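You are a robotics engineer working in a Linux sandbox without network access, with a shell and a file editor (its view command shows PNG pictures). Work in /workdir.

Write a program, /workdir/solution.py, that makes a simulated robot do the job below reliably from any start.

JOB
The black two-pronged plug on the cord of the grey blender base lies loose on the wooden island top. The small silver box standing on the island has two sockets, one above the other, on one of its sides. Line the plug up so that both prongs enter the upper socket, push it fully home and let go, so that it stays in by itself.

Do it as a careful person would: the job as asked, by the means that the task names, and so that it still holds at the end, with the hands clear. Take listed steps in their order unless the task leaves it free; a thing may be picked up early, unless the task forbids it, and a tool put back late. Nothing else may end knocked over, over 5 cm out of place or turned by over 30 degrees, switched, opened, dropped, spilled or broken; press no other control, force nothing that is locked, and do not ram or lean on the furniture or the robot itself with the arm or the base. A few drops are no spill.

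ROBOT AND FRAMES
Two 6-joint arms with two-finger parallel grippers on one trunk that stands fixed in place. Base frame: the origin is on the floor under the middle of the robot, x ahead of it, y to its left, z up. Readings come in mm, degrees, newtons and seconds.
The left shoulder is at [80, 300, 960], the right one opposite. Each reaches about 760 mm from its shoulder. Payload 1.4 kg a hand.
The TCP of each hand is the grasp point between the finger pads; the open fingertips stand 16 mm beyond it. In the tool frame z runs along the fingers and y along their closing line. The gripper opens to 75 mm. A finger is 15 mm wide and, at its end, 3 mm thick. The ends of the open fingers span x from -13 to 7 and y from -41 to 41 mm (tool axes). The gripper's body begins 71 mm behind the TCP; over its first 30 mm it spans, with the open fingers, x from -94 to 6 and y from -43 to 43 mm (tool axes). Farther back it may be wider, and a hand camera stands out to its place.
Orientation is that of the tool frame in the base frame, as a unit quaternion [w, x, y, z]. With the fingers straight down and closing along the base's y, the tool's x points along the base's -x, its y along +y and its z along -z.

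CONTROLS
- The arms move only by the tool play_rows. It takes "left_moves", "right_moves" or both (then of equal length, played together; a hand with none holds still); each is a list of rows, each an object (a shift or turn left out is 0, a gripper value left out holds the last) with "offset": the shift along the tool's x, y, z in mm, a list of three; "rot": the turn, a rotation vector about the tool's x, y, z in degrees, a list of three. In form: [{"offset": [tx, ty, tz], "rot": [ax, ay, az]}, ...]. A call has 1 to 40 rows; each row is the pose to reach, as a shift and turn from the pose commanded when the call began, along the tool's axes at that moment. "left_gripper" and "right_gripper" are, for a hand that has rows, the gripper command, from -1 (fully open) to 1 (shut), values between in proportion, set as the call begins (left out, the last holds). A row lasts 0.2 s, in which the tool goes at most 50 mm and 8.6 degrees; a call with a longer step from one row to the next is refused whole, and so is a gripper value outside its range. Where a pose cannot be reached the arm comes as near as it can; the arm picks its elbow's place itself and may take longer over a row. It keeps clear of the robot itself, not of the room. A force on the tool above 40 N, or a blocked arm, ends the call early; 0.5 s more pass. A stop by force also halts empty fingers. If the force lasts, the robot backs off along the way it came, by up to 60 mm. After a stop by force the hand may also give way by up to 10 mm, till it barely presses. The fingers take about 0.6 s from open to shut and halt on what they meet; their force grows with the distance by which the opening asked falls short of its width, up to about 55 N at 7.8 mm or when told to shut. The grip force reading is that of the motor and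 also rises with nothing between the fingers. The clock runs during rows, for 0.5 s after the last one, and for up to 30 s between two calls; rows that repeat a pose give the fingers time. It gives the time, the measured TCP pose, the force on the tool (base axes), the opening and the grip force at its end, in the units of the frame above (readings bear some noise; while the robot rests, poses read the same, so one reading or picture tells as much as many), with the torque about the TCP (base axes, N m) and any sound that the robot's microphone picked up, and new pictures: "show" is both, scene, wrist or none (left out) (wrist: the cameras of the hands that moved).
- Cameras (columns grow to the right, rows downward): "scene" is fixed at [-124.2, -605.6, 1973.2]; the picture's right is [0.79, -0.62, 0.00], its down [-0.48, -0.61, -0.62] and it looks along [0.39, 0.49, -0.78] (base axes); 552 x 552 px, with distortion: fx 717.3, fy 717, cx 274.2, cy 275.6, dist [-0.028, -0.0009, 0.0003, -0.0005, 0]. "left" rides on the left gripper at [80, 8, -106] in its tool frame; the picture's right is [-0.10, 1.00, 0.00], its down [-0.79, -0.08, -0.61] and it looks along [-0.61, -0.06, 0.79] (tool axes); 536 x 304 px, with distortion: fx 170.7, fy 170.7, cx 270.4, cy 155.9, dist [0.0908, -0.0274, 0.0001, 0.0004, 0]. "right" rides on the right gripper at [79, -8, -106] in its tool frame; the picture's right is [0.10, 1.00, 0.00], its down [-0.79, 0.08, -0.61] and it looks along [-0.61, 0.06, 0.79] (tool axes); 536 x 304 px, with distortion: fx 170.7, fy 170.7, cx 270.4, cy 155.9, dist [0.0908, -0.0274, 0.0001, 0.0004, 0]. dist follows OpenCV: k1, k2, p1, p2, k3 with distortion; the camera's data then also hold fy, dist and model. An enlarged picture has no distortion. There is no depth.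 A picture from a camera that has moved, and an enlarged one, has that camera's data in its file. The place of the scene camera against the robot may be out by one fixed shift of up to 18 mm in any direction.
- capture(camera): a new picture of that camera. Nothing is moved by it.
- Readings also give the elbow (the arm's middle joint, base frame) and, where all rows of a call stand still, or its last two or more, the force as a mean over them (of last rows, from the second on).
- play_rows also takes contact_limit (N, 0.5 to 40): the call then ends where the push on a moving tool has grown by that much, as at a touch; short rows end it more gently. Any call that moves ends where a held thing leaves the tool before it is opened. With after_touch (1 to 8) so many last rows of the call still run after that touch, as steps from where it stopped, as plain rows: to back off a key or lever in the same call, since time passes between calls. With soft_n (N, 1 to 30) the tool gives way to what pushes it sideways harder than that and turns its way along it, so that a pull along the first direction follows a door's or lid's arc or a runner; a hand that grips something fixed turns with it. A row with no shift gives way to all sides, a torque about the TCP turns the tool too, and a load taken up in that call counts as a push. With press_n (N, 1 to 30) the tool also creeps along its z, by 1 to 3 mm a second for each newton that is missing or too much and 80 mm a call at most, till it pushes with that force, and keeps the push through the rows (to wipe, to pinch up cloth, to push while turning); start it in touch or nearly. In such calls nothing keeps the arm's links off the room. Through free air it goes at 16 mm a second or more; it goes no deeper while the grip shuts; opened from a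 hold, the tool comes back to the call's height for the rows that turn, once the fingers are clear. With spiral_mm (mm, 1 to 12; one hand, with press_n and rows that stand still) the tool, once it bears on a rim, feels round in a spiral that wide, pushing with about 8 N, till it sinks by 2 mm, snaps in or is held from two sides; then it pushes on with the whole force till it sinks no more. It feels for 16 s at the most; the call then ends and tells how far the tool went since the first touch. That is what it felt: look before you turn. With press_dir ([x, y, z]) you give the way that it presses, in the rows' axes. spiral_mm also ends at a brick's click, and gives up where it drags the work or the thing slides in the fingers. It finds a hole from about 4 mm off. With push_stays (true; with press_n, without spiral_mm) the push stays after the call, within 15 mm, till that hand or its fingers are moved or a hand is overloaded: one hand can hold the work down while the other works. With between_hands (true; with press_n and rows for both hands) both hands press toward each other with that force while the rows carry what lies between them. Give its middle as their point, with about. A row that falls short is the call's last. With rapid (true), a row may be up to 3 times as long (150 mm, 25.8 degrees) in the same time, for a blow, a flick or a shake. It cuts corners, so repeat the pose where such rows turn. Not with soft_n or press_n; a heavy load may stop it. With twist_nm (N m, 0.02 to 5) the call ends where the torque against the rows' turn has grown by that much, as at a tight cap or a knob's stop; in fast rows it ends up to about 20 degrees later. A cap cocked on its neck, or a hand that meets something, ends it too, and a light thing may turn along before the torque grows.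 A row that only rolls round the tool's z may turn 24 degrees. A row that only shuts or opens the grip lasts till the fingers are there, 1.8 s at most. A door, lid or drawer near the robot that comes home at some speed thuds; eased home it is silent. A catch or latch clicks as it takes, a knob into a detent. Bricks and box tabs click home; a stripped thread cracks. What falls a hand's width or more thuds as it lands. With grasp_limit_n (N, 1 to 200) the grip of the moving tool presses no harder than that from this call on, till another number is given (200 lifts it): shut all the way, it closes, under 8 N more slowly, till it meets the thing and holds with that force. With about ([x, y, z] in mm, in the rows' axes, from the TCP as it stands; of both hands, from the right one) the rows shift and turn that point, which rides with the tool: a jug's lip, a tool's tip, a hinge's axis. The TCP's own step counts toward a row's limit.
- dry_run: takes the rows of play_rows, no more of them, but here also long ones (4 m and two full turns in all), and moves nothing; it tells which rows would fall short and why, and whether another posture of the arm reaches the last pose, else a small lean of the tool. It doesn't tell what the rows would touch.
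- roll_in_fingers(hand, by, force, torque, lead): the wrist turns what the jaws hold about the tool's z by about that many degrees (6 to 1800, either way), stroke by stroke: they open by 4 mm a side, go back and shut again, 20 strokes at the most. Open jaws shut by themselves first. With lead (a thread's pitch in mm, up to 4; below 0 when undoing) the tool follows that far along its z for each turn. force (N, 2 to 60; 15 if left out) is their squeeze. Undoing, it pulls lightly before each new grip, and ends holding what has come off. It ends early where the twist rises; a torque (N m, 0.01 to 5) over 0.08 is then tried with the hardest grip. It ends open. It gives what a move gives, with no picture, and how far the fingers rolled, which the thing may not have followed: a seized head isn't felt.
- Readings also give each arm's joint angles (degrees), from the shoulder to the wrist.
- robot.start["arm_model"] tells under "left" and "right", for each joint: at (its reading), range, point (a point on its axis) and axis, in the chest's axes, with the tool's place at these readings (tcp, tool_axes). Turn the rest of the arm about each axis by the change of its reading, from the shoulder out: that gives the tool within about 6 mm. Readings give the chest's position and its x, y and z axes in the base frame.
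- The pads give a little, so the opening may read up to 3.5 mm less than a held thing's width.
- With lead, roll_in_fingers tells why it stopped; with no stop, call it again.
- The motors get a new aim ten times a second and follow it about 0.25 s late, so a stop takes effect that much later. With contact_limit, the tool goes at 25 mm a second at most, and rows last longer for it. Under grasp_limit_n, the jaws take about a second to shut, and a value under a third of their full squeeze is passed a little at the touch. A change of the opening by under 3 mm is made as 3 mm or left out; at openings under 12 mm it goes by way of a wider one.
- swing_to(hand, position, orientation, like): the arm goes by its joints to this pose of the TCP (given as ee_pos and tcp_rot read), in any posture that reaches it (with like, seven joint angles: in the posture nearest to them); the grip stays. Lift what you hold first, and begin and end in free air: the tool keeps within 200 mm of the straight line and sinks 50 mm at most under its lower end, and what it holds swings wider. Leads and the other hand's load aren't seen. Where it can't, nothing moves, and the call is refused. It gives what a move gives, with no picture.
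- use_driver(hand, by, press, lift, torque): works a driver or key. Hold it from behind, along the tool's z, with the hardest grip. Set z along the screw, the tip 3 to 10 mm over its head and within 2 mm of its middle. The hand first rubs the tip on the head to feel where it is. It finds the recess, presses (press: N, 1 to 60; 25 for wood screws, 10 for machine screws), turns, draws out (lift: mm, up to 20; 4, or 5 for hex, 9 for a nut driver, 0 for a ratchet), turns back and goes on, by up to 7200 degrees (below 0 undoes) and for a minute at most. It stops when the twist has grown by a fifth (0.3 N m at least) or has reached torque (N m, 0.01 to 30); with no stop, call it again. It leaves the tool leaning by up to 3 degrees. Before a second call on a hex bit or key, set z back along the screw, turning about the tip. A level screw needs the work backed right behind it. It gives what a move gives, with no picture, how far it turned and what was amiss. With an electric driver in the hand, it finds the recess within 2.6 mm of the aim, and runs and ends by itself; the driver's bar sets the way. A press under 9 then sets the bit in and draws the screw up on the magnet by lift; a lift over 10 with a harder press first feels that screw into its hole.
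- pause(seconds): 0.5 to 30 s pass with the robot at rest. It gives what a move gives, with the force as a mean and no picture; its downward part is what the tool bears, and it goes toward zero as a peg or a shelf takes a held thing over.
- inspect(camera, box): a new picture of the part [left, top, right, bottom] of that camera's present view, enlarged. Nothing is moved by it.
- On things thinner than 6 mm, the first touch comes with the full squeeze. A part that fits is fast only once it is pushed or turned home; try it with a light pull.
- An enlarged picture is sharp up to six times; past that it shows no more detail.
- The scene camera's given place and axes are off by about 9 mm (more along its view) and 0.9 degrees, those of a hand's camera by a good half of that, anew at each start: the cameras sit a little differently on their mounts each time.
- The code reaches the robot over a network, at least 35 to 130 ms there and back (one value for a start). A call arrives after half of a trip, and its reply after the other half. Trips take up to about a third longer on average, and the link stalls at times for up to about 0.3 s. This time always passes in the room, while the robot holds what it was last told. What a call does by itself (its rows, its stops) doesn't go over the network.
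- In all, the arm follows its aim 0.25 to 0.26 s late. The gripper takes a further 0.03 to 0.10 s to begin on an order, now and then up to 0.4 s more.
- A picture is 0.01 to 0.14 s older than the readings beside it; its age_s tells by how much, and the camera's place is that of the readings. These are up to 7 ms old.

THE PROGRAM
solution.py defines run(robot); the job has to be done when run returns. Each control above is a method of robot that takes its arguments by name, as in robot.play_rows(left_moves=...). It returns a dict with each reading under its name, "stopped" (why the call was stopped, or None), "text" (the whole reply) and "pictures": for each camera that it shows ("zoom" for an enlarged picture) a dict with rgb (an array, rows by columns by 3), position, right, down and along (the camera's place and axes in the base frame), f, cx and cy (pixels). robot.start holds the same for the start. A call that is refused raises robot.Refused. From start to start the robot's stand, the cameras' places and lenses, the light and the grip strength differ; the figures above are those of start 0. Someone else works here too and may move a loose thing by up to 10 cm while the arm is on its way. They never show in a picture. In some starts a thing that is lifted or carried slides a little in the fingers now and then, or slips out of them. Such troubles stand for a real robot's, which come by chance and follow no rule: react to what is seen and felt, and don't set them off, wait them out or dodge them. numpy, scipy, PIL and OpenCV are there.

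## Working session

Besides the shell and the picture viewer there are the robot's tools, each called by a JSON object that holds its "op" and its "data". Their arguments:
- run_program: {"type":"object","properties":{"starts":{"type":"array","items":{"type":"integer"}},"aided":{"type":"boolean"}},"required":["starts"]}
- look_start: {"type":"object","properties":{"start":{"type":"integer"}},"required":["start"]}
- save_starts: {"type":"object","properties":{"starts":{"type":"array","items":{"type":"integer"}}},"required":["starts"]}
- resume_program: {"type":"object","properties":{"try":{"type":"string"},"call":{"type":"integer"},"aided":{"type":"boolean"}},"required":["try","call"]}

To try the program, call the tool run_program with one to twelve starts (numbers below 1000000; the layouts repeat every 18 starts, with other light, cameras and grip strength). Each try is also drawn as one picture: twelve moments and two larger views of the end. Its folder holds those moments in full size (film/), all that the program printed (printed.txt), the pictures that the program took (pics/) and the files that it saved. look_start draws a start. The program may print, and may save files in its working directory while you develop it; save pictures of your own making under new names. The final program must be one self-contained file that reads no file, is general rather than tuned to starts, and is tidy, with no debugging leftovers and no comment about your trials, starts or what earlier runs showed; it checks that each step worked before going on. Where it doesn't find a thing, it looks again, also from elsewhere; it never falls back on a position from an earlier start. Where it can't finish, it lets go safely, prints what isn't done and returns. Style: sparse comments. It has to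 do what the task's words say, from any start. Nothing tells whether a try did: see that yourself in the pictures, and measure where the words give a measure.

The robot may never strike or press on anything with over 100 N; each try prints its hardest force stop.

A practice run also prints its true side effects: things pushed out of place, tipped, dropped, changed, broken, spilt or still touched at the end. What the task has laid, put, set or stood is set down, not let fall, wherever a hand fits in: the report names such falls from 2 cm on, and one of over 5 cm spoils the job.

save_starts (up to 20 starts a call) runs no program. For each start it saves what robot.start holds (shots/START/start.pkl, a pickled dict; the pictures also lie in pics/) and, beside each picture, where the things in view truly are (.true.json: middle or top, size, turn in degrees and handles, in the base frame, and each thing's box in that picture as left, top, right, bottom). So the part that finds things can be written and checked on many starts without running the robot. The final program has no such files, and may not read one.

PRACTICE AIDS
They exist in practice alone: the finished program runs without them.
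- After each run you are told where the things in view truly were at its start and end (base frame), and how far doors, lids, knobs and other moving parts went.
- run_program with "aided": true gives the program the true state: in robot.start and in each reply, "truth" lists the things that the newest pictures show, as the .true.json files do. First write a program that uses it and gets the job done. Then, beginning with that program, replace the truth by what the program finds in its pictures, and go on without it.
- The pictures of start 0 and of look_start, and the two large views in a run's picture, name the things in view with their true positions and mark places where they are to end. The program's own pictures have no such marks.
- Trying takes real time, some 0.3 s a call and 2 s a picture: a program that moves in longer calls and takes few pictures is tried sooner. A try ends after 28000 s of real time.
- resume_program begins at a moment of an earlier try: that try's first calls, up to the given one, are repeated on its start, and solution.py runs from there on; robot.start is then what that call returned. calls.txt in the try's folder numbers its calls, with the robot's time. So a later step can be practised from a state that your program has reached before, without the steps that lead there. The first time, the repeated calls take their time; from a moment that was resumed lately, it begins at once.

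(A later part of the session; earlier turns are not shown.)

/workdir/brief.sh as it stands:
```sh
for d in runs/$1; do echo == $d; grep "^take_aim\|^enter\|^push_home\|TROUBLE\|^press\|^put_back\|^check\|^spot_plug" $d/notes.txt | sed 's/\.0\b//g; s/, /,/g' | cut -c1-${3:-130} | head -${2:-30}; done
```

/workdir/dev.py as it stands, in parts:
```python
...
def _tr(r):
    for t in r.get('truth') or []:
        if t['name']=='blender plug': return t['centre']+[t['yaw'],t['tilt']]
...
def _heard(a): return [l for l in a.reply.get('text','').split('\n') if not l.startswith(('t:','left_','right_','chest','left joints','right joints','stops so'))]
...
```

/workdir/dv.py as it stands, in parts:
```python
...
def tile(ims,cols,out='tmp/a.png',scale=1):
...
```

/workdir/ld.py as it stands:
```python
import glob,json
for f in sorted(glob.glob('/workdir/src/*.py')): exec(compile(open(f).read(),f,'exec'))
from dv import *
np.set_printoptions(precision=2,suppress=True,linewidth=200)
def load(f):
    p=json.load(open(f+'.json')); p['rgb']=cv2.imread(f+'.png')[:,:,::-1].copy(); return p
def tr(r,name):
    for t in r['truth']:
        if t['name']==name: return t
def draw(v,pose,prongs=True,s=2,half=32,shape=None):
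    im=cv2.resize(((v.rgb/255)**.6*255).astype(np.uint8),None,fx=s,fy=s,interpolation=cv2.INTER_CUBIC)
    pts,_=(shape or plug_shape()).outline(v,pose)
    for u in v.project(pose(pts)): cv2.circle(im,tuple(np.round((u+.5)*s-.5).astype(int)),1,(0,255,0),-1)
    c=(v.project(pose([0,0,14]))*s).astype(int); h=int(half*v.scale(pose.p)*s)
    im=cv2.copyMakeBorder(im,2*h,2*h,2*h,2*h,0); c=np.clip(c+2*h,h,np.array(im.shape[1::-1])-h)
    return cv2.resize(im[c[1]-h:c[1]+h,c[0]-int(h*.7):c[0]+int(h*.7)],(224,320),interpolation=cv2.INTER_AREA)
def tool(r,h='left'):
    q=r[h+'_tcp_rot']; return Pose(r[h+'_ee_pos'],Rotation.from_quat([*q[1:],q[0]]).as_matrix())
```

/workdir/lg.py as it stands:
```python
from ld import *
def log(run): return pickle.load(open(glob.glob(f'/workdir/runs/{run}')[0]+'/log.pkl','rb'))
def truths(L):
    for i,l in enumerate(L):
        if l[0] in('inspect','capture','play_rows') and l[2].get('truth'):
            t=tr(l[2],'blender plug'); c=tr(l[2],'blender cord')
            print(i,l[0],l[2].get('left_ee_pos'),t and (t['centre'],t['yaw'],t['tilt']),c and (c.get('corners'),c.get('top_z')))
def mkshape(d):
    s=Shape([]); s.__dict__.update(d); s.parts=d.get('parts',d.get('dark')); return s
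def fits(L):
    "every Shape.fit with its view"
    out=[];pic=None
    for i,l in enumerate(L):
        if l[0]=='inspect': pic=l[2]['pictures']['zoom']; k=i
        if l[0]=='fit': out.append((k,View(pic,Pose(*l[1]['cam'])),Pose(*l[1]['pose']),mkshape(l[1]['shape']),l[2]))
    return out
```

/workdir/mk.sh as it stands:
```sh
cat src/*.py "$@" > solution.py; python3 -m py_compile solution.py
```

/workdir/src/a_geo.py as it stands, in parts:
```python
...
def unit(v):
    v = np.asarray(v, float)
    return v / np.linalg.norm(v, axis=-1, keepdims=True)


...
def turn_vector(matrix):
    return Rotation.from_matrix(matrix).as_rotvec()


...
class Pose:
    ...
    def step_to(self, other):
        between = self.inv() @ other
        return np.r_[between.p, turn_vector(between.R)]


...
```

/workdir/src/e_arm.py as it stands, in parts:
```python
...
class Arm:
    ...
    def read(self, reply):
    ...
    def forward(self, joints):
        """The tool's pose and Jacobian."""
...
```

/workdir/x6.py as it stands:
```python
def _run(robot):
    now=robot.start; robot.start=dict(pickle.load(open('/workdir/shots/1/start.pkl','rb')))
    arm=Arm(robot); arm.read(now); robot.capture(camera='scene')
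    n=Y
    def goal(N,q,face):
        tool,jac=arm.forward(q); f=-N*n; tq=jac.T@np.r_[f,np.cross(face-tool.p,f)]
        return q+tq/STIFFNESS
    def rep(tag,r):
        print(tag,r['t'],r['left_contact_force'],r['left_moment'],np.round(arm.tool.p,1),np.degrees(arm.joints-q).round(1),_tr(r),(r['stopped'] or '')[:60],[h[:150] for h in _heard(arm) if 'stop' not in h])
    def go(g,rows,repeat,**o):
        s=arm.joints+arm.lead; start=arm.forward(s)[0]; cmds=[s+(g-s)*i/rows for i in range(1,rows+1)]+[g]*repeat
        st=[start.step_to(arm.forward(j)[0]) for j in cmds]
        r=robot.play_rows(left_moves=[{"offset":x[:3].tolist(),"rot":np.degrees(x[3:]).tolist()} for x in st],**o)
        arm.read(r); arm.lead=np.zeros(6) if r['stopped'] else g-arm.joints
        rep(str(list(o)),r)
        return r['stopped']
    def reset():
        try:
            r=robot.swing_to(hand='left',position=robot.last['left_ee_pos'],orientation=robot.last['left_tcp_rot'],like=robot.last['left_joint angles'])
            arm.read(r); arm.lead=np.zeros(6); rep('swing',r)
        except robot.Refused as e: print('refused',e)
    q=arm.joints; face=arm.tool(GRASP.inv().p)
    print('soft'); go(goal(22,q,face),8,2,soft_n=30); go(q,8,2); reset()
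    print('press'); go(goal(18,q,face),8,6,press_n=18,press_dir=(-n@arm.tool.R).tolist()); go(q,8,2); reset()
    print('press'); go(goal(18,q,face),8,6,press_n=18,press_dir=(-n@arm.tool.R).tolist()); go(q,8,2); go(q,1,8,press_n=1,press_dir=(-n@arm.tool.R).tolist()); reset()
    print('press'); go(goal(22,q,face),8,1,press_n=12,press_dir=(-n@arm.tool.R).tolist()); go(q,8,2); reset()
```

{"op": "run_program", "data": {"starts": [8,9,10,11,12,13,14,15,16,17], "aided": true}}

```text
start 8: the program ran to its end; ended at 121 s after 100 calls; force stops 0; side effects: none; picture: runs/029_start8/film.png
truly, at the start (base frame, mm): blender plug middle [550.0, 100.0, 918.0], turned -179.0 degrees; island outlet upper socket middle [540.0, -76.0, 998.0], turned -180.0 degrees; wind-up timer middle [579.0, 372.0, 942.0], turned 20.0 degrees; timer dial middle [589.0, 345.0, 944.0], turned to 0.0 degrees (shut 0.0, open 300.0); thing middle [540.0, -130.0, 965.0], turned -180.0 degrees; blender cord middle [607.0, 57.0, 949.0]; blender middle [730.0, 150.0, 975.0], turned -180.0 degrees; blender drive middle [730.0, 150.0, 1046.0], turned to -0.0 degrees (shut 0.0, open 180.0); mashing bowl middle [800.0, 330.0, 936.0], turned 180.0 degrees; kitchen scale middle [770.0, -50.0, 909.0], turned 0.0 degrees
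truly, at the end (base frame, mm): blender plug middle [540.0, -55.0, 989.0], turned 180.0 degrees; island outlet upper socket middle [540.0, -76.0, 998.0], turned -180.0 degrees; thing middle [540.0, -130.0, 965.0], turned -180.0 degrees; timer dial middle [589.0, 345.0, 944.0], turned to 0.0 degrees (shut 0.0, open 300.0); wind-up timer middle [579.0, 372.0, 942.0], turned 20.0 degrees; blender cord middle [616.0, 14.0, 971.0]; blender drive middle [730.0, 150.0, 1046.0], turned to -0.0 degrees (shut 0.0, open 180.0); blender speed dial middle [730.0, 243.0, 985.0], turned to 0.0 degrees (shut 0.0, open 120.0); blender middle [730.0, 150.0, 975.0], turned -180.0 degrees; kitchen scale middle [770.0, -50.0, 909.0], turned 0.0 degrees
truly, parts that move: timer dial turns from 0 (shut) to 300 (open) degrees: 0 at the start, 0 to 0 on the way, 0 at the end; blender drive turns from 0 (shut) to 180 (open) degrees: -0 at the start, -0 to -0 on the way, -0 at the end; blender speed dial turns from 0 (shut) to 120 (open) degrees: 0 at the start, 0 to 0 on the way, 0 at the end; kitchen scale tare button slides from 0 (shut) to 2 (open) mm: -0 at the start, -0 to -0 on the way, -0 at the end

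start 9: the program ran to its end; ended at 169 s after 182 calls; force stops 0; side effects: none; picture: runs/029_start9/film.png
truly, at the start (base frame, mm): blender plug middle [500.0, 100.0, 918.0], turned -179.0 degrees; island outlet upper socket middle [490.0, -76.0, 998.0], turned -180.0 degrees; wind-up timer middle [529.0, 372.0, 942.0], turned 20.0 degrees; timer dial middle [539.0, 345.0, 944.0], turned to 0.0 degrees (shut 0.0, open 300.0); thing middle [490.0, -130.0, 965.0], turned -180.0 degrees; blender cord middle [557.0, 57.0, 949.0]; blender speed dial middle [680.0, 243.0, 985.0], turned to 0.0 degrees (shut 0.0, open 120.0); blender middle [680.0, 150.0, 975.0], turned -180.0 degrees; blender drive middle [680.0, 150.0, 1046.0], turned to -0.0 degrees (shut 0.0, open 180.0); boiled potato middle [748.0, 334.0, 926.0]; mashing bowl middle [750.0, 330.0, 936.0], turned 180.0 degrees
truly, at the end (base frame, mm): blender plug middle [490.0, -55.0, 989.0], turned 180.0 degrees; island outlet upper socket middle [490.0, -76.0, 998.0], turned -180.0 degrees; blender cord middle [565.0, 15.0, 971.0]; thing middle [490.0, -130.0, 965.0], turned -180.0 degrees; blender drive middle [680.0, 150.0, 1046.0], turned to -0.0 degrees (shut 0.0, open 180.0); blender middle [680.0, 150.0, 975.0], turned -180.0 degrees; timer dial middle [539.0, 345.0, 944.0], turned to 0.0 degrees (shut 0.0, open 300.0); wind-up timer middle [529.0, 372.0, 942.0], turned 20.0 degrees; blender speed dial middle [680.0, 243.0, 985.0], turned to 0.0 degrees (shut 0.0, open 120.0); kitchen scale middle [720.0, -50.0, 909.0], turned 0.0 degrees; mashing bowl middle [750.0, 330.0, 936.0], turned 180.0 degrees
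truly, parts that move: timer dial turns from 0 (shut) to 300 (open) degrees: 0 at the start, 0 to 0 on the way, 0 at the end; blender speed dial turns from 0 (shut) to 120 (open) degrees: 0 at the start, 0 to 0 on the way, 0 at the end; blender drive turns from 0 (shut) to 180 (open) degrees: -0 at the start, -0 to -0 on the way, -0 at the end; kitchen scale tare button slides from 0 (shut) to 2 (open) mm: -0 at the start, -0 to -0 on the way, -0 at the end
Starting over: the arm cannot reach there
Starting over: the plug was not found
Starting over: the plug was not found
Starting over: the plug was not found
Starting over: the plug was not found
Starting over: the plug was not found
Not done: the plug is not in the upper socket; no attempt held

start 10: the program ran to its end; ended at 70 s after 68 calls; force stops 0; side effects: none; picture: runs/029_start10/film.png
truly, at the start (base frame, mm): blender plug middle [600.0, 100.0, 918.0], turned -179.0 degrees; island outlet upper socket middle [590.0, -76.0, 998.0], turned -180.0 degrees; wind-up timer middle [629.0, 372.0, 942.0], turned 20.0 degrees; timer dial middle [639.0, 345.0, 944.0], turned to 0.0 degrees (shut 0.0, open 300.0); thing middle [590.0, -130.0, 965.0], turned -180.0 degrees; blender cord middle [657.0, 57.0, 949.0]; blender speed dial middle [780.0, 243.0, 985.0], turned to 0.0 degrees (shut 0.0, open 120.0); blender middle [780.0, 150.0, 975.0], turned -180.0 degrees; blender drive middle [780.0, 150.0, 1046.0], turned to -0.0 degrees (shut 0.0, open 180.0)
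truly, at the end (base frame, mm): blender plug middle [590.0, -55.0, 989.0], turned 180.0 degrees; island outlet upper socket middle [590.0, -76.0, 998.0], turned -180.0 degrees; thing middle [590.0, -130.0, 965.0], turned -180.0 degrees; timer dial middle [639.0, 345.0, 944.0], turned to 0.0 degrees (shut 0.0, open 300.0); wind-up timer middle [629.0, 372.0, 942.0], turned 20.0 degrees; blender cord middle [667.0, 12.0, 972.0]; blender drive middle [780.0, 150.0, 1046.0], turned to 0.0 degrees (shut 0.0, open 180.0); blender middle [780.0, 150.0, 975.0], turned 180.0 degrees; blender speed dial middle [780.0, 243.0, 985.0], turned to 0.0 degrees (shut 0.0, open 120.0)
truly, parts that move: timer dial turns from 0 (shut) to 300 (open) degrees: 0 at the start, 0 to 0 on the way, 0 at the end; blender speed dial turns from 0 (shut) to 120 (open) degrees: 0 at the start, 0 to 0 on the way, 0 at the end; blender drive turns from 0 (shut) to 180 (open) degrees: -0 at the start, -0 to -0 on the way, 0 at the end; kitchen scale tare button slides from 0 (shut) to 2 (open) mm: -0 at the start, -0 to -0 on the way, -0 at the end

start 11: the program ran to its end; ended at 67 s after 62 calls; force stops 0; side effects: none; picture: runs/029_start11/film.png
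truly, at the start (base frame, mm): blender plug middle [550.0, 100.0, 918.0], turned -179.0 degrees; island outlet upper socket middle [540.0, -76.0, 998.0], turned -180.0 degrees; wind-up timer middle [579.0, 372.0, 942.0], turned 20.0 degrees; timer dial middle [589.0, 345.0, 944.0], turned to 0.0 degrees (shut 0.0, open 300.0); thing middle [540.0, -130.0, 965.0], turned -180.0 degrees; blender cord middle [607.0, 57.0, 949.0]; blender speed dial middle [730.0, 243.0, 985.0], turned to 0.0 degrees (shut 0.0, open 120.0); blender middle [730.0, 150.0, 975.0], turned -180.0 degrees; lid drawer middle [765.0, 239.0, 759.0], slid to 0.0 (shut 0.0, open 330.0); blender drive middle [730.0, 150.0, 1046.0], turned to -0.0 degrees (shut 0.0, open 180.0); boiled potato middle [798.0, 334.0, 926.0]; mashing bowl middle [800.0, 330.0, 936.0], turned 180.0 degrees
truly, at the end (base frame, mm): blender plug middle [540.0, -55.0, 989.0], turned 180.0 degrees; island outlet upper socket middle [540.0, -76.0, 998.0], turned -180.0 degrees; thing middle [540.0, -130.0, 965.0], turned -180.0 degrees; timer dial middle [589.0, 345.0, 944.0], turned to 0.0 degrees (shut 0.0, open 300.0); wind-up timer middle [579.0, 372.0, 942.0], turned 20.0 degrees; blender cord middle [616.0, 13.0, 972.0]; blender drive middle [730.0, 150.0, 1046.0], turned to -0.0 degrees (shut 0.0, open 180.0); blender speed dial middle [730.0, 243.0, 985.0], turned to 0.0 degrees (shut 0.0, open 120.0); blender middle [730.0, 150.0, 975.0], turned -180.0 degrees
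truly, parts that move: timer dial turns from 0 (shut) to 300 (open) degrees: 0 at the start, 0 to 0 on the way, 0 at the end; blender speed dial turns from 0 (shut) to 120 (open) degrees: 0 at the start, 0 to 0 on the way, 0 at the end; lid drawer slides from 0 (shut) to 330 (open) mm: 0 at the start, 0 to 0 on the way, 0 at the end; blender drive turns from 0 (shut) to 180 (open) degrees: -0 at the start, -0 to -0 on the way, -0 at the end; kitchen scale tare button slides from 0 (shut) to 2 (open) mm: -0 at the start, -0 to -0 on the way, -0 at the end

start 12: the program ran to its end; ended at 76 s after 65 calls; force stops 0; side effects: none; picture: runs/029_start12/film.png
truly, at the start (base frame, mm): blender plug middle [500.0, 100.0, 918.0], turned -179.0 degrees; island outlet upper socket middle [490.0, -76.0, 998.0], turned -180.0 degrees; wind-up timer middle [529.0, 372.0, 942.0], turned 20.0 degrees; timer dial middle [539.0, 345.0, 944.0], turned to 0.0 degrees (shut 0.0, open 300.0); thing middle [490.0, -130.0, 965.0], turned -180.0 degrees; blender cord middle [557.0, 57.0, 949.0]; blender middle [680.0, 150.0, 975.0], turned -180.0 degrees; blender drive middle [680.0, 150.0, 1046.0], turned to -0.0 degrees (shut 0.0, open 180.0); boiled potato middle [748.0, 334.0, 926.0]; mashing bowl middle [750.0, 330.0, 936.0], turned 180.0 degrees
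truly, at the end (base frame, mm): blender plug middle [490.0, -55.0, 989.0], turned 180.0 degrees; island outlet upper socket middle [490.0, -76.0, 998.0], turned -180.0 degrees; timer dial middle [539.0, 345.0, 944.0], turned to 0.0 degrees (shut 0.0, open 300.0); wind-up timer middle [529.0, 372.0, 942.0], turned 20.0 degrees; blender cord middle [565.0, 15.0, 972.0]; thing middle [490.0, -130.0, 965.0], turned -180.0 degrees; blender drive middle [680.0, 150.0, 1046.0], turned to -0.0 degrees (shut 0.0, open 180.0); blender speed dial middle [680.0, 243.0, 985.0], turned to 0.0 degrees (shut 0.0, open 120.0); blender middle [680.0, 150.0, 975.0], turned -180.0 degrees; mashing bowl middle [750.0, 330.0, 936.0], turned 180.0 degrees; boiled potato middle [748.0, 334.0, 926.0]; kitchen scale middle [720.0, -50.0, 909.0], turned 0.0 degrees
truly, parts that move: timer dial turns from 0 (shut) to 300 (open) degrees: 0 at the start, 0 to 0 on the way, 0 at the end; blender drive turns from 0 (shut) to 180 (open) degrees: -0 at the start, -0 to -0 on the way, -0 at the end; blender speed dial turns from 0 (shut) to 120 (open) degrees: 0 at the start, 0 to 0 on the way, 0 at the end; kitchen scale tare button slides from 0 (shut) to 2 (open) mm: -0 at the start, -0 to -0 on the way, -0 at the end

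start 13: the program ran to its end; ended at 80 s after 77 calls; force stops 0; side effects: none; picture: runs/029_start13/film.png
truly, at the start (base frame, mm): blender plug middle [600.0, 100.0, 918.0], turned -179.0 degrees; island outlet upper socket middle [590.0, -76.0, 998.0], turned -180.0 degrees; wind-up timer middle [629.0, 372.0, 942.0], turned 20.0 degrees; timer dial middle [639.0, 345.0, 944.0], turned to 0.0 degrees (shut 0.0, open 300.0); thing middle [590.0, -130.0, 965.0], turned -180.0 degrees; blender cord middle [657.0, 57.0, 949.0]; blender speed dial middle [780.0, 243.0, 985.0], turned to 0.0 degrees (shut 0.0, open 120.0); blender middle [780.0, 150.0, 975.0], turned -180.0 degrees; blender drive middle [780.0, 150.0, 1046.0], turned to -0.0 degrees (shut 0.0, open 180.0)
truly, at the end (base frame, mm): blender plug middle [590.0, -55.0, 989.0], turned 180.0 degrees; island outlet upper socket middle [590.0, -76.0, 998.0], turned -180.0 degrees; thing middle [590.0, -130.0, 965.0], turned -180.0 degrees; blender cord middle [666.0, 13.0, 972.0]; blender drive middle [780.0, 150.0, 1046.0], turned to -0.0 degrees (shut 0.0, open 180.0); blender middle [780.0, 150.0, 975.0], turned -180.0 degrees; timer dial middle [639.0, 345.0, 944.0], turned to 0.0 degrees (shut 0.0, open 300.0); wind-up timer middle [629.0, 372.0, 942.0], turned 20.0 degrees; blender speed dial middle [780.0, 243.0, 985.0], turned to 0.0 degrees (shut 0.0, open 120.0); kitchen scale middle [820.0, -50.0, 909.0], turned 0.0 degrees
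truly, parts that move: timer dial turns from 0 (shut) to 300 (open) degrees: 0 at the start, 0 to 0 on the way, 0 at the end; blender speed dial turns from 0 (shut) to 120 (open) degrees: 0 at the start, 0 to 0 on the way, 0 at the end; blender drive turns from 0 (shut) to 180 (open) degrees: -0 at the start, -0 to -0 on the way, -0 at the end; kitchen scale tare button slides from 0 (shut) to 2 (open) mm: -0 at the start, -0 to -0 on the way, -0 at the end

start 14: the program ran to its end; ended at 67 s after 63 calls; force stops 0; side effects: none; picture: runs/029_start14/film.png
truly, at the start (base frame, mm): blender plug middle [550.0, 100.0, 918.0], turned -179.0 degrees; island outlet upper socket middle [540.0, -76.0, 998.0], turned -180.0 degrees; wind-up timer middle [579.0, 372.0, 942.0], turned 20.0 degrees; timer dial middle [589.0, 345.0, 944.0], turned to 0.0 degrees (shut 0.0, open 300.0); thing middle [540.0, -130.0, 965.0], turned -180.0 degrees; blender cord middle [607.0, 57.0, 949.0]; blender middle [730.0, 150.0, 975.0], turned -180.0 degrees; blender drive middle [730.0, 150.0, 1046.0], turned to -0.0 degrees (shut 0.0, open 180.0); mashing bowl middle [800.0, 330.0, 936.0], turned 180.0 degrees
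truly, at the end (base frame, mm): blender plug middle [540.0, -55.0, 989.0], turned 180.0 degrees; island outlet upper socket middle [540.0, -76.0, 998.0], turned -180.0 degrees; thing middle [540.0, -130.0, 965.0], turned -180.0 degrees; timer dial middle [589.0, 345.0, 944.0], turned to 0.0 degrees (shut 0.0, open 300.0); wind-up timer middle [579.0, 372.0, 942.0], turned 20.0 degrees; blender cord middle [616.0, 13.0, 972.0]; blender drive middle [730.0, 150.0, 1046.0], turned to -0.0 degrees (shut 0.0, open 180.0); blender speed dial middle [730.0, 243.0, 985.0], turned to 0.0 degrees (shut 0.0, open 120.0); blender middle [730.0, 150.0, 975.0], turned -180.0 degrees
truly, parts that move: timer dial turns from 0 (shut) to 300 (open) degrees: 0 at the start, 0 to 0 on the way, 0 at the end; blender drive turns from 0 (shut) to 180 (open) degrees: -0 at the start, -0 to -0 on the way, -0 at the end; blender speed dial turns from 0 (shut) to 120 (open) degrees: 0 at the start, 0 to 0 on the way, 0 at the end; kitchen scale tare button slides from 0 (shut) to 2 (open) mm: -0 at the start, -0 to -0 on the way, -0 at the end

start 15: the program ran to its end; ended at 102 s after 91 calls; force stops 0; side effects: none; picture: runs/029_start15/film.png
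truly, at the start (base frame, mm): blender plug middle [600.0, 100.0, 918.0], turned -179.0 degrees; island outlet upper socket middle [590.0, -76.0, 998.0], turned -180.0 degrees; wind-up timer middle [629.0, 372.0, 942.0], turned 20.0 degrees; timer dial middle [639.0, 345.0, 944.0], turned to 0.0 degrees (shut 0.0, open 300.0); thing middle [590.0, -130.0, 965.0], turned -180.0 degrees; blender cord middle [657.0, 57.0, 949.0]; blender middle [780.0, 150.0, 975.0], turned -180.0 degrees; blender drive middle [780.0, 150.0, 1046.0], turned to -0.0 degrees (shut 0.0, open 180.0)
truly, at the end (base frame, mm): blender plug middle [590.0, -55.0, 989.0], turned 180.0 degrees; island outlet upper socket middle [590.0, -76.0, 998.0], turned -180.0 degrees; thing middle [590.0, -130.0, 965.0], turned -180.0 degrees; timer dial middle [639.0, 345.0, 944.0], turned to 0.0 degrees (shut 0.0, open 300.0); wind-up timer middle [629.0, 372.0, 942.0], turned 20.0 degrees; blender cord middle [666.0, 13.0, 972.0]; blender drive middle [780.0, 150.0, 1046.0], turned to -0.0 degrees (shut 0.0, open 180.0); blender speed dial middle [780.0, 243.0, 985.0], turned to 0.0 degrees (shut 0.0, open 120.0); blender middle [780.0, 150.0, 975.0], turned -180.0 degrees
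truly, parts that move: timer dial turns from 0 (shut) to 300 (open) degrees: 0 at the start, 0 to 0 on the way, 0 at the end; blender drive turns from 0 (shut) to 180 (open) degrees: -0 at the start, -0 to -0 on the way, -0 at the end; blender speed dial turns from 0 (shut) to 120 (open) degrees: 0 at the start, 0 to 0 on the way, 0 at the end; kitchen scale tare button slides from 0 (shut) to 2 (open) mm: -0 at the start, -0 to -0 on the way, -0 at the end
Starting over: the plug has slipped in the fingers

start 16: the program ran to its end; ended at 71 s after 66 calls; force stops 0; side effects: none; picture: runs/029_start16/film.png
truly, at the start (base frame, mm): blender plug middle [550.0, 100.0, 918.0], turned -179.0 degrees; island outlet upper socket middle [540.0, -76.0, 998.0], turned -180.0 degrees; wind-up timer middle [579.0, 372.0, 942.0], turned 20.0 degrees; timer dial middle [589.0, 345.0, 944.0], turned to 0.0 degrees (shut 0.0, open 300.0); thing middle [540.0, -130.0, 965.0], turned -180.0 degrees; blender cord middle [607.0, 57.0, 949.0]; blender speed dial middle [730.0, 243.0, 985.0], turned to 0.0 degrees (shut 0.0, open 120.0); blender middle [730.0, 150.0, 975.0], turned -180.0 degrees; lid drawer middle [765.0, 239.0, 759.0], slid to 0.0 (shut 0.0, open 330.0); blender drive middle [730.0, 150.0, 1046.0], turned to -0.0 degrees (shut 0.0, open 180.0); boiled potato middle [798.0, 334.0, 926.0]; mashing bowl middle [800.0, 330.0, 936.0], turned 180.0 degrees; kitchen scale middle [770.0, -50.0, 909.0], turned 0.0 degrees
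truly, at the end (base frame, mm): blender plug middle [540.0, -55.0, 989.0], turned 180.0 degrees; island outlet upper socket middle [540.0, -76.0, 998.0], turned -180.0 degrees; thing middle [540.0, -130.0, 965.0], turned -180.0 degrees; timer dial middle [589.0, 345.0, 944.0], turned to 0.0 degrees (shut 0.0, open 300.0); wind-up timer middle [579.0, 372.0, 942.0], turned 20.0 degrees; blender cord middle [616.0, 13.0, 972.0]; blender drive middle [730.0, 150.0, 1046.0], turned to -0.0 degrees (shut 0.0, open 180.0); blender speed dial middle [730.0, 243.0, 985.0], turned to 0.0 degrees (shut 0.0, open 120.0); blender middle [730.0, 150.0, 975.0], turned -180.0 degrees; kitchen scale middle [770.0, -50.0, 909.0], turned 0.0 degrees
truly, parts that move: timer dial turns from 0 (shut) to 300 (open) degrees: 0 at the start, 0 to 0 on the way, 0 at the end; blender speed dial turns from 0 (shut) to 120 (open) degrees: 0 at the start, 0 to 0 on the way, 0 at the end; lid drawer slides from 0 (shut) to 330 (open) mm: 0 at the start, 0 to 0 on the way, 0 at the end; blender drive turns from 0 (shut) to 180 (open) degrees: -0 at the start, -0 to -0 on the way, -0 at the end; kitchen scale tare button slides from 0 (shut) to 2 (open) mm: -0 at the start, -0 to -0 on the way, -0 at the end

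start 17: the program ran to its end; ended at 104 s after 81 calls; force stops 0; side effects: none; picture: runs/029_start17/film.png
truly, at the start (base frame, mm): blender plug middle [550.0, 100.0, 918.0], turned -179.0 degrees; island outlet upper socket middle [540.0, -76.0, 998.0], turned -180.0 degrees; wind-up timer middle [579.0, 372.0, 942.0], turned 20.0 degrees; timer dial middle [589.0, 345.0, 944.0], turned to 0.0 degrees (shut 0.0, open 300.0); thing middle [540.0, -130.0, 965.0], turned -180.0 degrees; blender cord middle [607.0, 57.0, 949.0]; blender middle [730.0, 150.0, 975.0], turned -180.0 degrees; blender drive middle [730.0, 150.0, 1046.0], turned to -0.0 degrees (shut 0.0, open 180.0); mashing bowl middle [800.0, 330.0, 936.0], turned 180.0 degrees
truly, at the end (base frame, mm): blender plug middle [534.0, 27.0, 918.0], turned -146.0 degrees; island outlet upper socket middle [540.0, -76.0, 998.0], turned -180.0 degrees; thing middle [540.0, -130.0, 965.0], turned -180.0 degrees; blender cord middle [610.0, 16.0, 950.0]; blender drive middle [730.0, 150.0, 1046.0], turned to -0.0 degrees (shut 0.0, open 180.0); blender middle [730.0, 150.0, 975.0], turned -180.0 degrees; kitchen scale middle [770.0, -50.0, 909.0], turned 0.0 degrees; blender speed dial middle [730.0, 243.0, 985.0], turned to 0.0 degrees (shut 0.0, open 120.0); timer dial middle [589.0, 345.0, 944.0], turned to 0.0 degrees (shut 0.0, open 300.0); wind-up timer middle [579.0, 372.0, 942.0], turned 20.0 degrees
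truly, parts that move: timer dial turns from 0 (shut) to 300 (open) degrees: 0 at the start, 0 to 0 on the way, 0 at the end; blender drive turns from 0 (shut) to 180 (open) degrees: -0 at the start, -0 to -0 on the way, -0 at the end; blender speed dial turns from 0 (shut) to 120 (open) degrees: 0 at the start, 0 to 0 on the way, 0 at the end
Starting over: the plug is not squarely between the fingers
Starting over: the plug is not squarely between the fingers
Starting over: the plug is not where it was seen
Starting over: the plug is not where it was seen
Starting over: the plug is not where it was seen
Starting over: the plug is not where it was seen
Not done: the plug is not in the upper socket; no attempt held
```

```bash
cd /workdir; sh brief.sh '029_start8' 16 110; sh brief.sh '029_start1[0-6]' 9 110 | grep -v "^spot_plug\|^check\|^press 3 "; echo; grep -A3 "^push_home" runs/029_start9/notes.txt | cut -c1-120;  grep -B3 -m1 "cannot reach" runs/029_start9/notes.txt | cut -c1-120; sed -n '/follow_plug/,$p' runs/029_start17/notes.txt | sed 's/\.0\b//g; s/, /,/g' | cut -c1-120 | head -56
```

```text
== runs/029_start8
spot_plug [557.8,92.6,908.2,-2,-1.8,2.3] 0.86
take_aim [0. 0.] miss [0.1,-0.5] [-6.8,-0.5,12] [551,-43,988,180,91]
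enter False [-9.2,-0.3,2.2] [551,-53,988,-177,91]
take_aim [0. 0.] miss [-0.4,0.3] [-5.2,0.3,9] [549,-46,989,179,91]
enter False [-7.1,2.5,1.1] [549,-54,991,-178,90]
take_aim [-2.8  0. ] miss [-0.1,-0.3] [-8.3,-0.3,9.8] [552,-46,989,180,90]
enter False [-11.6,-4.9,0.8] [554,-54,984,-177,89]
take_aim [2.8 0. ] miss [0.4,-0.4] [-1.8,-0.4,9.4] [546,-46,988,180,90]
enter True [2.5,0.4,1.6] [540,-53,989,-178,90]
press 25 [518.9,-58.3,1002] F [-0.3,4.1,-0.1] None [540,-53,989,-178,90]
press 34 [518.7,-59.3,1001.3] F [-1.9,5.5,1.1] stopped in row 13 (left hand): the arm was blocked; the command
press 3 [522.1,-54.3,1001.1] F [-1.4,-2.4,1] None [540,-55,989,180,90]
push_home True [1.7,-0.4,1.5] [540,-55,989,180,90]
check_seated ok
== runs/029_start10
take_aim [0. 0.] miss [-0,0.1] [-5.1,0.4,10.5] [595,-44,990,178,90]
enter True [-2.6,-1,2.9] [591,-53,989,-179,90]
press 25 [589.3,-59.6,978.3] F [-2.6,5.2,-0.1] None [590,-55,989,-180,90] heard: snap
push_home True [-1.9,-0.6,2.3] [590,-55,989,180,90]
== runs/029_start11
take_aim [0. 0.] miss [-0.1,0.1] [-6.6,-0.6,11.8] [548,-44,990,-180,89]
enter True [-0.1,-0.3,2] [541,-53,989,-178,89]
press 25 [531.3,-60.7,984.6] F [-1.6,5,-1.5] None [540,-55,989,-179,90] heard: snap
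push_home True [-0,-0.4,2] [540,-55,989,-180,90]
== runs/029_start12
take_aim [0. 0.] miss [-0.2,-0.1] [-7,0.4,11] [497,-46,988,179,91]
enter True [-2.3,0.9,3.7] [491,-53,989,-177,91]
press 25 [465.8,-60.1,1007.7] F [-2,5.7,-2.3] None [490,-55,989,-179,90] heard: snap
push_home True [-1.9,0.7,3] [490,-55,989,-180,90]
== runs/029_start13
take_aim [0. 0.] miss [0.6,0.2] [-5.3,0.4,11.8] [597,-43,988,-179,93]
enter True [0.1,0.9,2.1] [591,-53,989,-178,93]
press 25 [576.5,-58.8,991.5] F [1.7,2,-1.5] None [590,-55,989,-179,92] heard: snap
push_home True [0.7,0.8,1.7] [590,-55,989,-179,91]
== runs/029_start14
take_aim [0. 0.] miss [-0.2,-0.1] [-6,-0.6,10.2] [547,-45,989,179,89]
enter True [-0.4,-0.1,1.9] [540,-53,989,-177,89]
press 25 [521.8,-64.5,995.4] F [0.4,4.5,-1] None [540,-55,989,-179,90] heard: snap
push_home True [-0.6,0.1,2.1] [540,-55,989,-180,90]
== runs/029_start15
see_held TROUBLE the plug has slipped in the fingers
put_back [585,67,918,-162,0]
take_aim [0. 0.] miss [-0.2,-0.3] [-5.7,-0.6,11] [597,-44,988,179,90]
enter True [-0.6,0.9,1.3] [591,-53,989,-178,91]
press 25 [574.4,-62.5,998.2] F [-3.3,6.6,-1] None [590,-55,989,-179,90] heard: snap
push_home True [-0.5,0.8,1.7] [590,-55,989,-179,90]
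== runs/029_start16
take_aim [0. 0.] miss [0.4,0.1] [-3.9,0.6,8.3] [544,-48,988,179,90]
enter True [-1.8,1,3.3] [540,-53,989,-178,90]
press 25 [519.5,-56,1003.4] F [-1.9,5.7,-1.7] None [540,-55,989,-179,90] heard: snap
push_home True [-1.4,0.9,2.6] [540,-55,989,-180,90]

push_home True [0.1, 1.6, 2.2] [490.0, -55.0, 989.0, 180.0, 90]
grip 32 32.1 None [490.0, -55.0, 989.0, 180.0, 90]
grip 75.0 75.0 None [490.0, -55.0, 989.0, 180.0, 90]
move TROUBLE the arm cannot reach there
push_home True [0.1, 1.6, 2.2] [490.0, -55.0, 989.0, 180.0, 90]
grip 32 32.1 None [490.0, -55.0, 989.0, 180.0, 90]
grip 75.0 75.0 None [490.0, -55.0, 989.0, 180.0, 90]
move TROUBLE the arm cannot reach there
follow_plug [546.5,86.5,917.6,-2.1,-0.7,-2.2] 0.76 [550,100,918,-179,0]
move [494.7,91.9,992] err [-1.4,0.8,0.4] [550,100,918,-179,0] F [-3,1.9,-1.1]
follow_plug [548.5,90.9,916.6,-2.1,0.6,-2.5] 0.79 [550,100,918,-179,0]
move [513.2,94.9,978.9] err [-0.4,0.2,-0.7] [550,100,918,-179,0] F [-4.4,1.5,0.1]
follow_plug [548.6,92.9,915.9,-1.9,0.2,-2.2] 0.82 [550,100,918,-179,0]
move [529.9,93.8,940.5] err [1,0.1,1.9] [552,100,919,179,5] F [-3.9,0.5,1.9]
move [535.6,91.8,935.2] err [0.7,-1.6,2.6] [553,101,920,179,9] F [-5.5,2.7,1.5]
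turn_joint 3 0.69 [535.7,91.3,935.6] [553,101,920,179,9] F [-1.2,-0.3,2.4]
turn_joint 3 0.69 [534.4,91.8,933.8] [553,101,920,178,9] F [-1,-0.9,0.2]
grip 30 30 None [553,99,919,-180,4]
grip 0 19.1 None [553,95,918,180,2]
grip 0 19.1 None [553,95,918,180,2]
move [534.1,94.1,968.4] err [-0.3,2.3,-10.4] [548,97,927,-179,12] F [-0.6,-0.1,-3]
see_held TROUBLE the plug is not squarely between the fingers
move [533.9,90.8,978.9] err [-0.5,-1,0.1] [549,96,938,-179,11] F [1,0.6,-2.9]
move [543.7,88.4,957.6] err [9.3,-3.4,33.8] [563,90,920,-179,7] F [-1.5,0.4,5.9]
grip 32 31.9 None [559,81,920,170,11]
grip 75 74.8 None [556,60,920,174,12]
move [465,91.3,1022.4] err [-1.1,-0.9,3.9] [537,61,918,-162,0] F [3.6,-2.1,0.3]
let_go [537,61,918,-162,0]
put_back [537,61,918,-162,0]
move [390.3,191.3,1049.3] err [0.3,1.3,-0.7] [537,61,918,-162,0] F [-2.4,0.5,-2.4]
spot_plug [537.2,39.5,920.4,-4.5,-2.3,15.5] 0.89
survey plug
grip 52 51.8 None [537,61,918,-162,0]
move [461,25.3,1013.6] err [-0.5,-1.4,-1] [537,61,918,-162,0] F [-2.4,3.1,-1.2]
follow_plug [530.8,43.4,906.9,-3.4,-0.4,15.1] 0.81 [537,61,918,-162,0]
move [482.6,35.4,983.7] err [0.8,0.7,2.2] [537,61,918,-162,0] F [-0.1,-1.6,1.7]
follow_plug [534.5,49.1,907.9,-3.7,0.5,14.9] 0.82 [537,61,918,-162,0]
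move [499.8,45.8,970.4] err [-0.2,1.8,-0.6] [537,61,918,-162,0] F [-5.1,4.6,0.1]
follow_plug [535.3,51.5,908.7,-3.5,-0.2,14.6] 0.83 [537,61,918,-162,0]
move [514.9,45.6,929] err [-1.4,-1,-2.4] [537,61,918,-162,0] F [-2,2.4,0.5]
move [523.2,45.4,929.7] err [1.1,-2.7,4.3] [538,61,918,-162,1] F [-4.9,2.5,0.3]
turn_joint 3 0.94 [522.3,46,928.8] [538,61,918,-162,1] F [-1.4,1,1.3]
turn_joint 3 0.95 [522.2,46.6,927.9] [538,61,918,-162,1] F [-1.6,-0.7,1.6]
turn_joint 3 0.95 [518.6,49.4,923.3] [537,62,918,-163,0] F [-1.9,2.1,-0.6]
turn_joint 3 -0.94 [520.5,48.7,925.5] [537,62,918,-163,0] F [-0.8,-0.7,1.1]
grip 30 29.9 None [538,61,918,-161,1]
grip 0 19.2 None [539,57,919,-164,4]
grip 0 19.2 None [539,57,919,-164,4]
move [519.7,49.8,963] err [-0.8,1.1,-7.5] [539,61,926,-175,6] F [-0.6,0.1,-3.2]
see_held TROUBLE the plug is not squarely between the fingers
move [520.7,48.7,969.6] err [0.2,0,-0.9] [540,60,932,-174,5] F [0.3,-0.7,-2.6]
move [530,44.8,951.3] err [9.5,-3.9,35.8] [553,55,918,-177,0] F [-1.3,0.7,5.2]
grip 32 31.8 None [551,49,920,-172,9]
grip 75 74.5 None [552,35,921,-169,15]
move [457.8,26.1,1018.1] err [1.9,-0.2,3.2] [534,27,918,-146,0] F [0.4,-0.3,-2.6]
let_go [534,27,918,-146,0]
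put_back [534,27,918,-146,0]
move [388.4,190.1,1055.1] err [-1.6,0.1,5.1] [534,27,918,-146,0] F [-2.2,0,-2.2]
spot_plug [531.2,5.8,922.8,-4.2,-1,30] 0.89
survey plug
grip 52 51.6 None [534,27,918,-146,0]
move [461.3,-23,1019.3] err [-2.8,1.7,-0.1] [534,27,918,-146,0] F [-2.4,7.4,-1.8]
follow_plug TROUBLE the plug is not where it was seen
put_back [534,27,918,-146,0]
```

```bash
cd /workdir && python3 - <<'EOF'
s=open('x6.py').read()
i=s.index("    print('soft')")
s=s[:i]+'''    def dirn(): return (-n@arm.forward(arm.joints+arm.lead)[0].R).tolist()
    for pre in 17,13:
        print('preload',pre); g=goal(pre,q,face); go(g,5,1)
        for P in 14,20,25,28:
            if go(g,1,6,press_n=P,press_dir=dirn()): break
        go(q,6,1); reset()
    print('ramp with press'); go(goal(12,q,face),4,1)
    for N,P in (19,14),(19,22),(19,27):
        if go(goal(N,q,face),3,5,press_n=P,press_dir=dirn()): break
    reset()
'''
open('x7.py','w').write(s)
EOF
sh mk.sh dev.py x7.py; python3 - <<'EOF'
from lg import *
F=fits(log('029_start17'))
ims=[]
for k,v,p,sh,q in F[-4:]:
    print(q,p.p,np.degrees(turn_vector(p.R)))
    im=draw(v,p,shape=sh); ims.append(np.hstack([im,cv2.resize(((v.rgb/255)**.7*255).astype(np.uint8),(564,320))]))
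tile(ims,2)
EOF
```

```text
0.888989840288131 [531.     6.21 923.8 ] [-4.58 -1.12 30.32]
0.22152235730403083 [499.19  -9.99 937.49] [-3.87 -1.66 27.61]
0.8893213504869206 [531.15   5.88 923.86] [-4.5  -1.07 30.35]
0.12725759242229598 [509.11  -4.34 933.53] [-2.23 -0.84 28.87]
```

{"op": "resume_program", "data": {"try": "024_start1", "call": 85, "aided": true}}

```text
start 1: the program ran to its end; ended at 88 s after 3 calls; force stops 0; side effects: blender plug is still touched; picture: runs/030_start1/film.png
truly, at the start (base frame, mm): blender plug middle [600.0, 100.0, 918.0], turned -179.0 degrees; island outlet upper socket middle [590.0, -76.0, 998.0], turned -180.0 degrees; wind-up timer middle [629.0, 372.0, 942.0], turned 20.0 degrees; timer dial middle [639.0, 345.0, 944.0], turned to 0.0 degrees (shut 0.0, open 300.0); thing middle [590.0, -130.0, 965.0], turned -180.0 degrees; blender cord middle [657.0, 57.0, 949.0]; blender middle [780.0, 150.0, 975.0], turned -180.0 degrees; blender drive middle [780.0, 150.0, 1046.0], turned to -0.0 degrees (shut 0.0, open 180.0)
truly, at the end (base frame, mm): blender plug middle [590.0, -55.0, 989.0], turned 180.0 degrees; island outlet upper socket middle [590.0, -76.0, 998.0], turned -180.0 degrees; thing middle [590.0, -130.0, 965.0], turned -180.0 degrees; blender cord middle [666.0, 12.0, 972.0]; kitchen scale middle [820.0, -50.0, 909.0], turned 0.0 degrees; blender middle [780.0, 150.0, 975.0], turned 180.0 degrees; blender drive middle [780.0, 150.0, 1046.0], turned to 0.0 degrees (shut 0.0, open 180.0); kitchen scale tare button middle [875.0, -136.0, 919.0], slid to -0.0 (shut 0.0, open 2.0); timer dial middle [639.0, 345.0, 944.0], turned to 0.0 degrees (shut 0.0, open 300.0);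 steel mixing bowl middle [1000.0, -100.0, 938.0], turned 180.0 degrees; wind-up timer middle [629.0, 372.0, 942.0], turned 20.0 degrees
truly, parts that move: timer dial turns from 0 (shut) to 300 (open) degrees: 0 at the start, 0 to 0 on the way, 0 at the end; blender drive turns from 0 (shut) to 180 (open) degrees: -0 at the start, -0 to -0 on the way, 0 at the end; kitchen scale tare button slides from 0 (shut) to 2 (open) mm: -0 at the start, -0 to -0 on the way, -0 at the end
preload 17
[] 88.2 [3.9, -3.7, -1.3] [-0.03, 0.01, 0.59] [585.4 -58.6 982.2] [ 0.5 -0.1 -0.   0.2  1.  -0. ] [590.0, -55.0, 989.0, 180.0, 90] stopped in row 6 (left hand): the arm was blocked; the comma []
Traceback (most recent call last):
  File "solution.py", line 974, in run
    try: _run(Spy(robot))
         ~~~~^^^^^^^^^^^^
  File "solution.py", line 1007, in _run
    if go(g,1,6,press_n=P,press_dir=dirn()): break
       ~~^^^^^^^^^^^^^^^^^^^^^^^^^^^^^^^^^^
  File "solution.py", line 993, in go
    r=robot.play_rows(left_moves=[{"offset":x[:3].tolist(),"rot":np.degrees(x[3:]).tolist()} for x in st],**o)
  File "solution.py", line 917, in f
    out=getattr(s._r,n)(**kw); LOG.append((n,kw,out))
Refused: row 1 steps farther than a row can; nothing moved
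```

View /workdir/tmp/a.png

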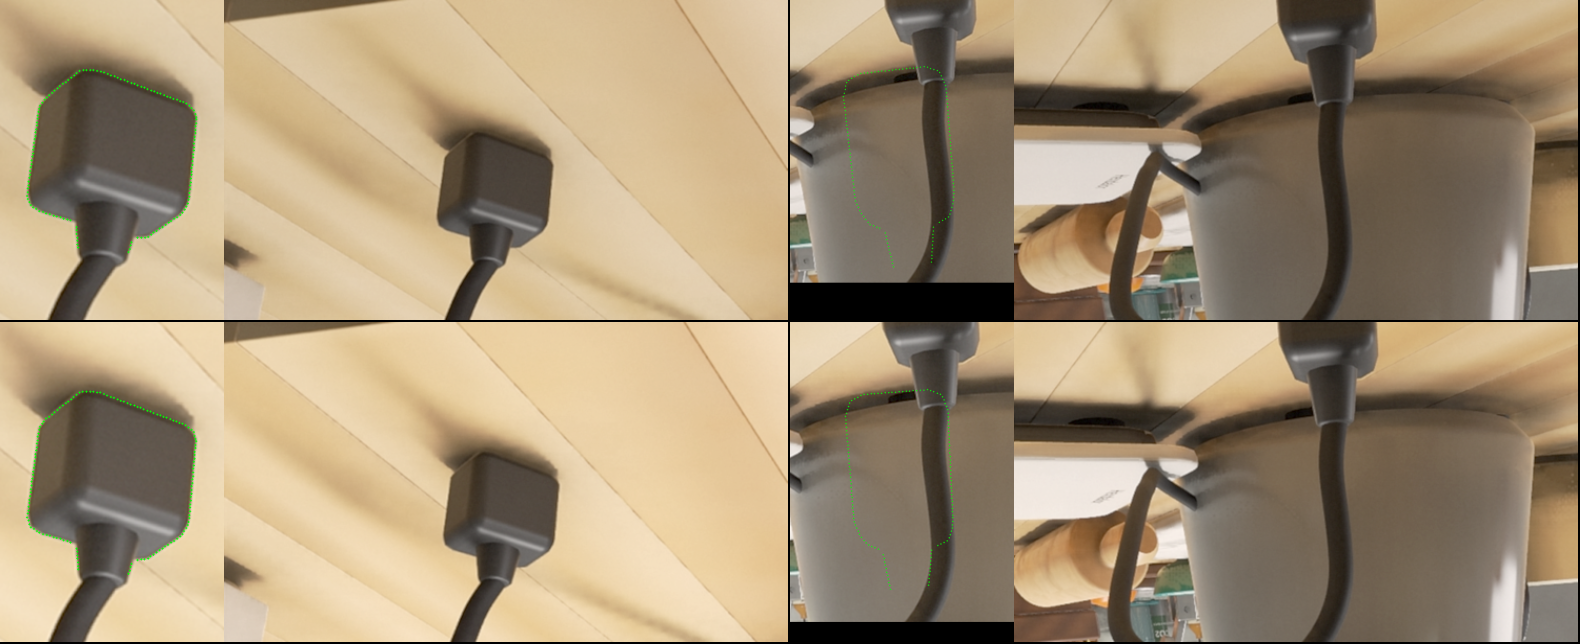

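```bash
cd /workdir && python3 - <<'EOF'
s=open('x6.py').read()
i=s.index("    print('soft')")
s=s[:i]+'''    def prof(Ns,quiet=False,**o):
        start=arm.forward(arm.joints+arm.lead)[0]; cmds=[goal(N,q,face) for N in Ns]
        if 'press_n' in o: o['press_dir']=(-n@start.R).tolist()
        st=[start.step_to(arm.forward(j)[0]) for j in cmds]
        r=robot.play_rows(left_moves=[{"offset":x[:3].tolist(),"rot":np.degrees(x[3:]).tolist()} for x in st],**o)
        arm.read(r); arm.lead=np.zeros(6) if r['stopped'] else cmds[-1]-arm.joints
        if not quiet: print(' ',Ns[-1],r['left_contact_force'],r['left_moment'][2],np.round(arm.tool.p,1),_tr(r)[:4],(r['stopped'] or '')[8:58],r.get('heard',''))
        return r['stopped']
    def back(N,stopped):
        if not stopped: prof([*np.arange(N-5,0,-5),0,0],True)
        else: prof([0,0],True)
    print('single rows')
    for N in range(4,41,4):
        st=prof([N],N<16)
        if st: break
    back(N,st)
    print('fast triangles')
    for P in 30,36:
        up=list(np.arange(6,P,6)); st=prof(up+[P]+up[::-1]+[0])
    print('dither'); st=prof([5,10,15,20,25,30,25,30,25,30,25,30,25,20,15,10,5,0])
    print('press_n hold')
    for N,P in (26,16),(26,22):
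        st=prof([*np.arange(N%5 or 5,N,5),N,N,N,N,N,N],press_n=P); back(N,st); reset()
    print('ramp and stop at the top')
    st=prof([5,10,15,20,25,30]); back(30,st)
'''
open('x7.py','w').write(s)
EOF
sh mk.sh dev.py x7.py
```

```text
(no output)
```

{"op": "resume_program", "data": {"try": "024_start1", "call": 85, "aided": true}}

```text
start 1: the program ran to its end; ended at 108 s after 17 calls; force stops 1, the hardest at 40 N; side effects: blender plug is still touched; picture: runs/031_start1/film.png
truly, at the start (base frame, mm): blender plug middle [600.0, 100.0, 918.0], turned -179.0 degrees; island outlet upper socket middle [590.0, -76.0, 998.0], turned -180.0 degrees; wind-up timer middle [629.0, 372.0, 942.0], turned 20.0 degrees; timer dial middle [639.0, 345.0, 944.0], turned to 0.0 degrees (shut 0.0, open 300.0); thing middle [590.0, -130.0, 965.0], turned -180.0 degrees; blender cord middle [657.0, 57.0, 949.0]; blender middle [780.0, 150.0, 975.0], turned -180.0 degrees; blender drive middle [780.0, 150.0, 1046.0], turned to -0.0 degrees (shut 0.0, open 180.0)
truly, at the end (base frame, mm): blender plug middle [590.0, -55.0, 971.0], turned 179.0 degrees; island outlet upper socket middle [590.0, -76.0, 998.0], turned -180.0 degrees; thing middle [590.0, -130.0, 965.0], turned -180.0 degrees; blender cord middle [665.0, 11.0, 963.0]; kitchen scale middle [820.0, -50.0, 909.0], turned 0.0 degrees; blender middle [780.0, 150.0, 975.0], turned 180.0 degrees; blender drive middle [780.0, 150.0, 1046.0], turned to 0.0 degrees (shut 0.0, open 180.0); kitchen scale tare button middle [875.0, -136.0, 919.0], slid to -0.0 (shut 0.0, open 2.0); timer dial middle [639.0, 345.0, 944.0], turned to 0.0 degrees (shut 0.0, open 300.0); steel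 mixing bowl middle [1000.0, -100.0, 938.0], turned 180.0 degrees; wind-up timer middle [629.0, 372.0, 942.0], turned 20.0 degrees
truly, parts that move: timer dial turns from 0 (shut) to 300 (open) degrees: 0 at the start, 0 to 0 on the way, 0 at the end; blender drive turns from 0 (shut) to 180 (open) degrees: -0 at the start, -0 to -0 on the way, 0 at the end; kitchen scale tare button slides from 0 (shut) to 2 (open) mm: -0 at the start, -0 to -0 on the way, -0 at the end
single rows
  16 [5.1, -4.5, -1.2] 0.6 [585.5 -58.5 982.4] [590.0, -55.0, 989.0, 180.0] in row 1 (left hand): the arm was blocked; the com 
fast triangles
  0 [0.4, -1.2, 1.8] 0.34 [586.  -58.3 981.7] [590.0, -55.0, 989.0, 180.0]  
  0 [3.3, -3.2, -2.1] 0.1 [584.1 -55.6 979.2] [589.0, -51.0, 985.0, -177.0] in row 8 (left hand): the arm was blocked; the com pop
dither
  0 [-3.0, 5.0, 0.9] -0.01 [578.  -59.4 968.3] [583.0, -54.0, 975.0, -178.0] in row 8 (left hand): the arm was blocked; the com 
press_n hold
  26 [-3.6, 3.6, -0.3] 0.05 [583.3 -59.9 969.7] [588.0, -54.0, 976.0, -178.0] in row 9 (left hand): the arm was blocked; the com 
swing 101.1 [-2.3, 1.0, 1.4] [0.02, 0.12, 0.02] [586.6 -55.8 970.1] [-0.7  0.4  0.4  1.2 -2.6  0. ] [590.0, -53.0, 977.0, 180.0, 89]  []
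  26 [-4.6, 4.6, 0.5] 0.06 [586.4 -59.9 967.6] [591.0, -54.0, 974.0, -176.0] in row 6 (left hand): the force on the tool passed 
swing 104.5 [0.3, 0.6, 0.7] [-0.03, 0.01, -0.05] [589.6 -56.4 965.1] [-0.7  1.2 -0.5  1.9 -2.1 -0. ] [594.0, -54.0, 972.0, 180.0, 89]  []
ramp and stop at the top
  30 [-2.6, 4.1, 0.6] 0.04 [583.1 -59.7 960.5] [588.0, -54.0, 967.0, -178.0] in row 6 (left hand): the arm was blocked; the com
```

```bash
cd /workdir && python3 - <<'EOF'
s=open('x7.py').read()
i=s.index("    print('single rows')")
s=s[:i]+'''    def firm(N,P,still=5,ramp=3):
        start=arm.forward(arm.joints+arm.lead)[0]; g=goal(N,q,face); x=start.step_to(arm.forward(g)[0])
        rows=[{"offset":[0,0,0],"rot":np.degrees(x[3:]*min(1,i/ramp)).tolist()} for i in range(1,ramp+still+1)]
        r=robot.play_rows(left_moves=rows,press_n=P,press_dir=unit(x[:3]).tolist())
        arm.read(r); arm.lead=np.zeros(6) if r['stopped'] else g-arm.joints
        print(' ',N,P,'dir',(start.R@unit(x[:3])).round(2),r['left_contact_force'],r['left_moment'][2],np.round(arm.tool.p,1),_tr(r)[:4],(r['stopped'] or '')[8:58],r.get('heard',''),[h[:150] for h in _heard(arm) if 'stop' not in h])
        return r['stopped']
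    for k in range(2):
        print('creep + turn'); prof([4,8,12,12])
        for N in 19,25,30,34:
            st=firm(N,N-7-2*k)
            if st: break
        if not st: prof([*np.arange(N-5,3,-5),4,4])
        reset()
'''
open('x8.py','w').write(s)
EOF
sh mk.sh dev.py x8.py
```

```text
(no output)
```

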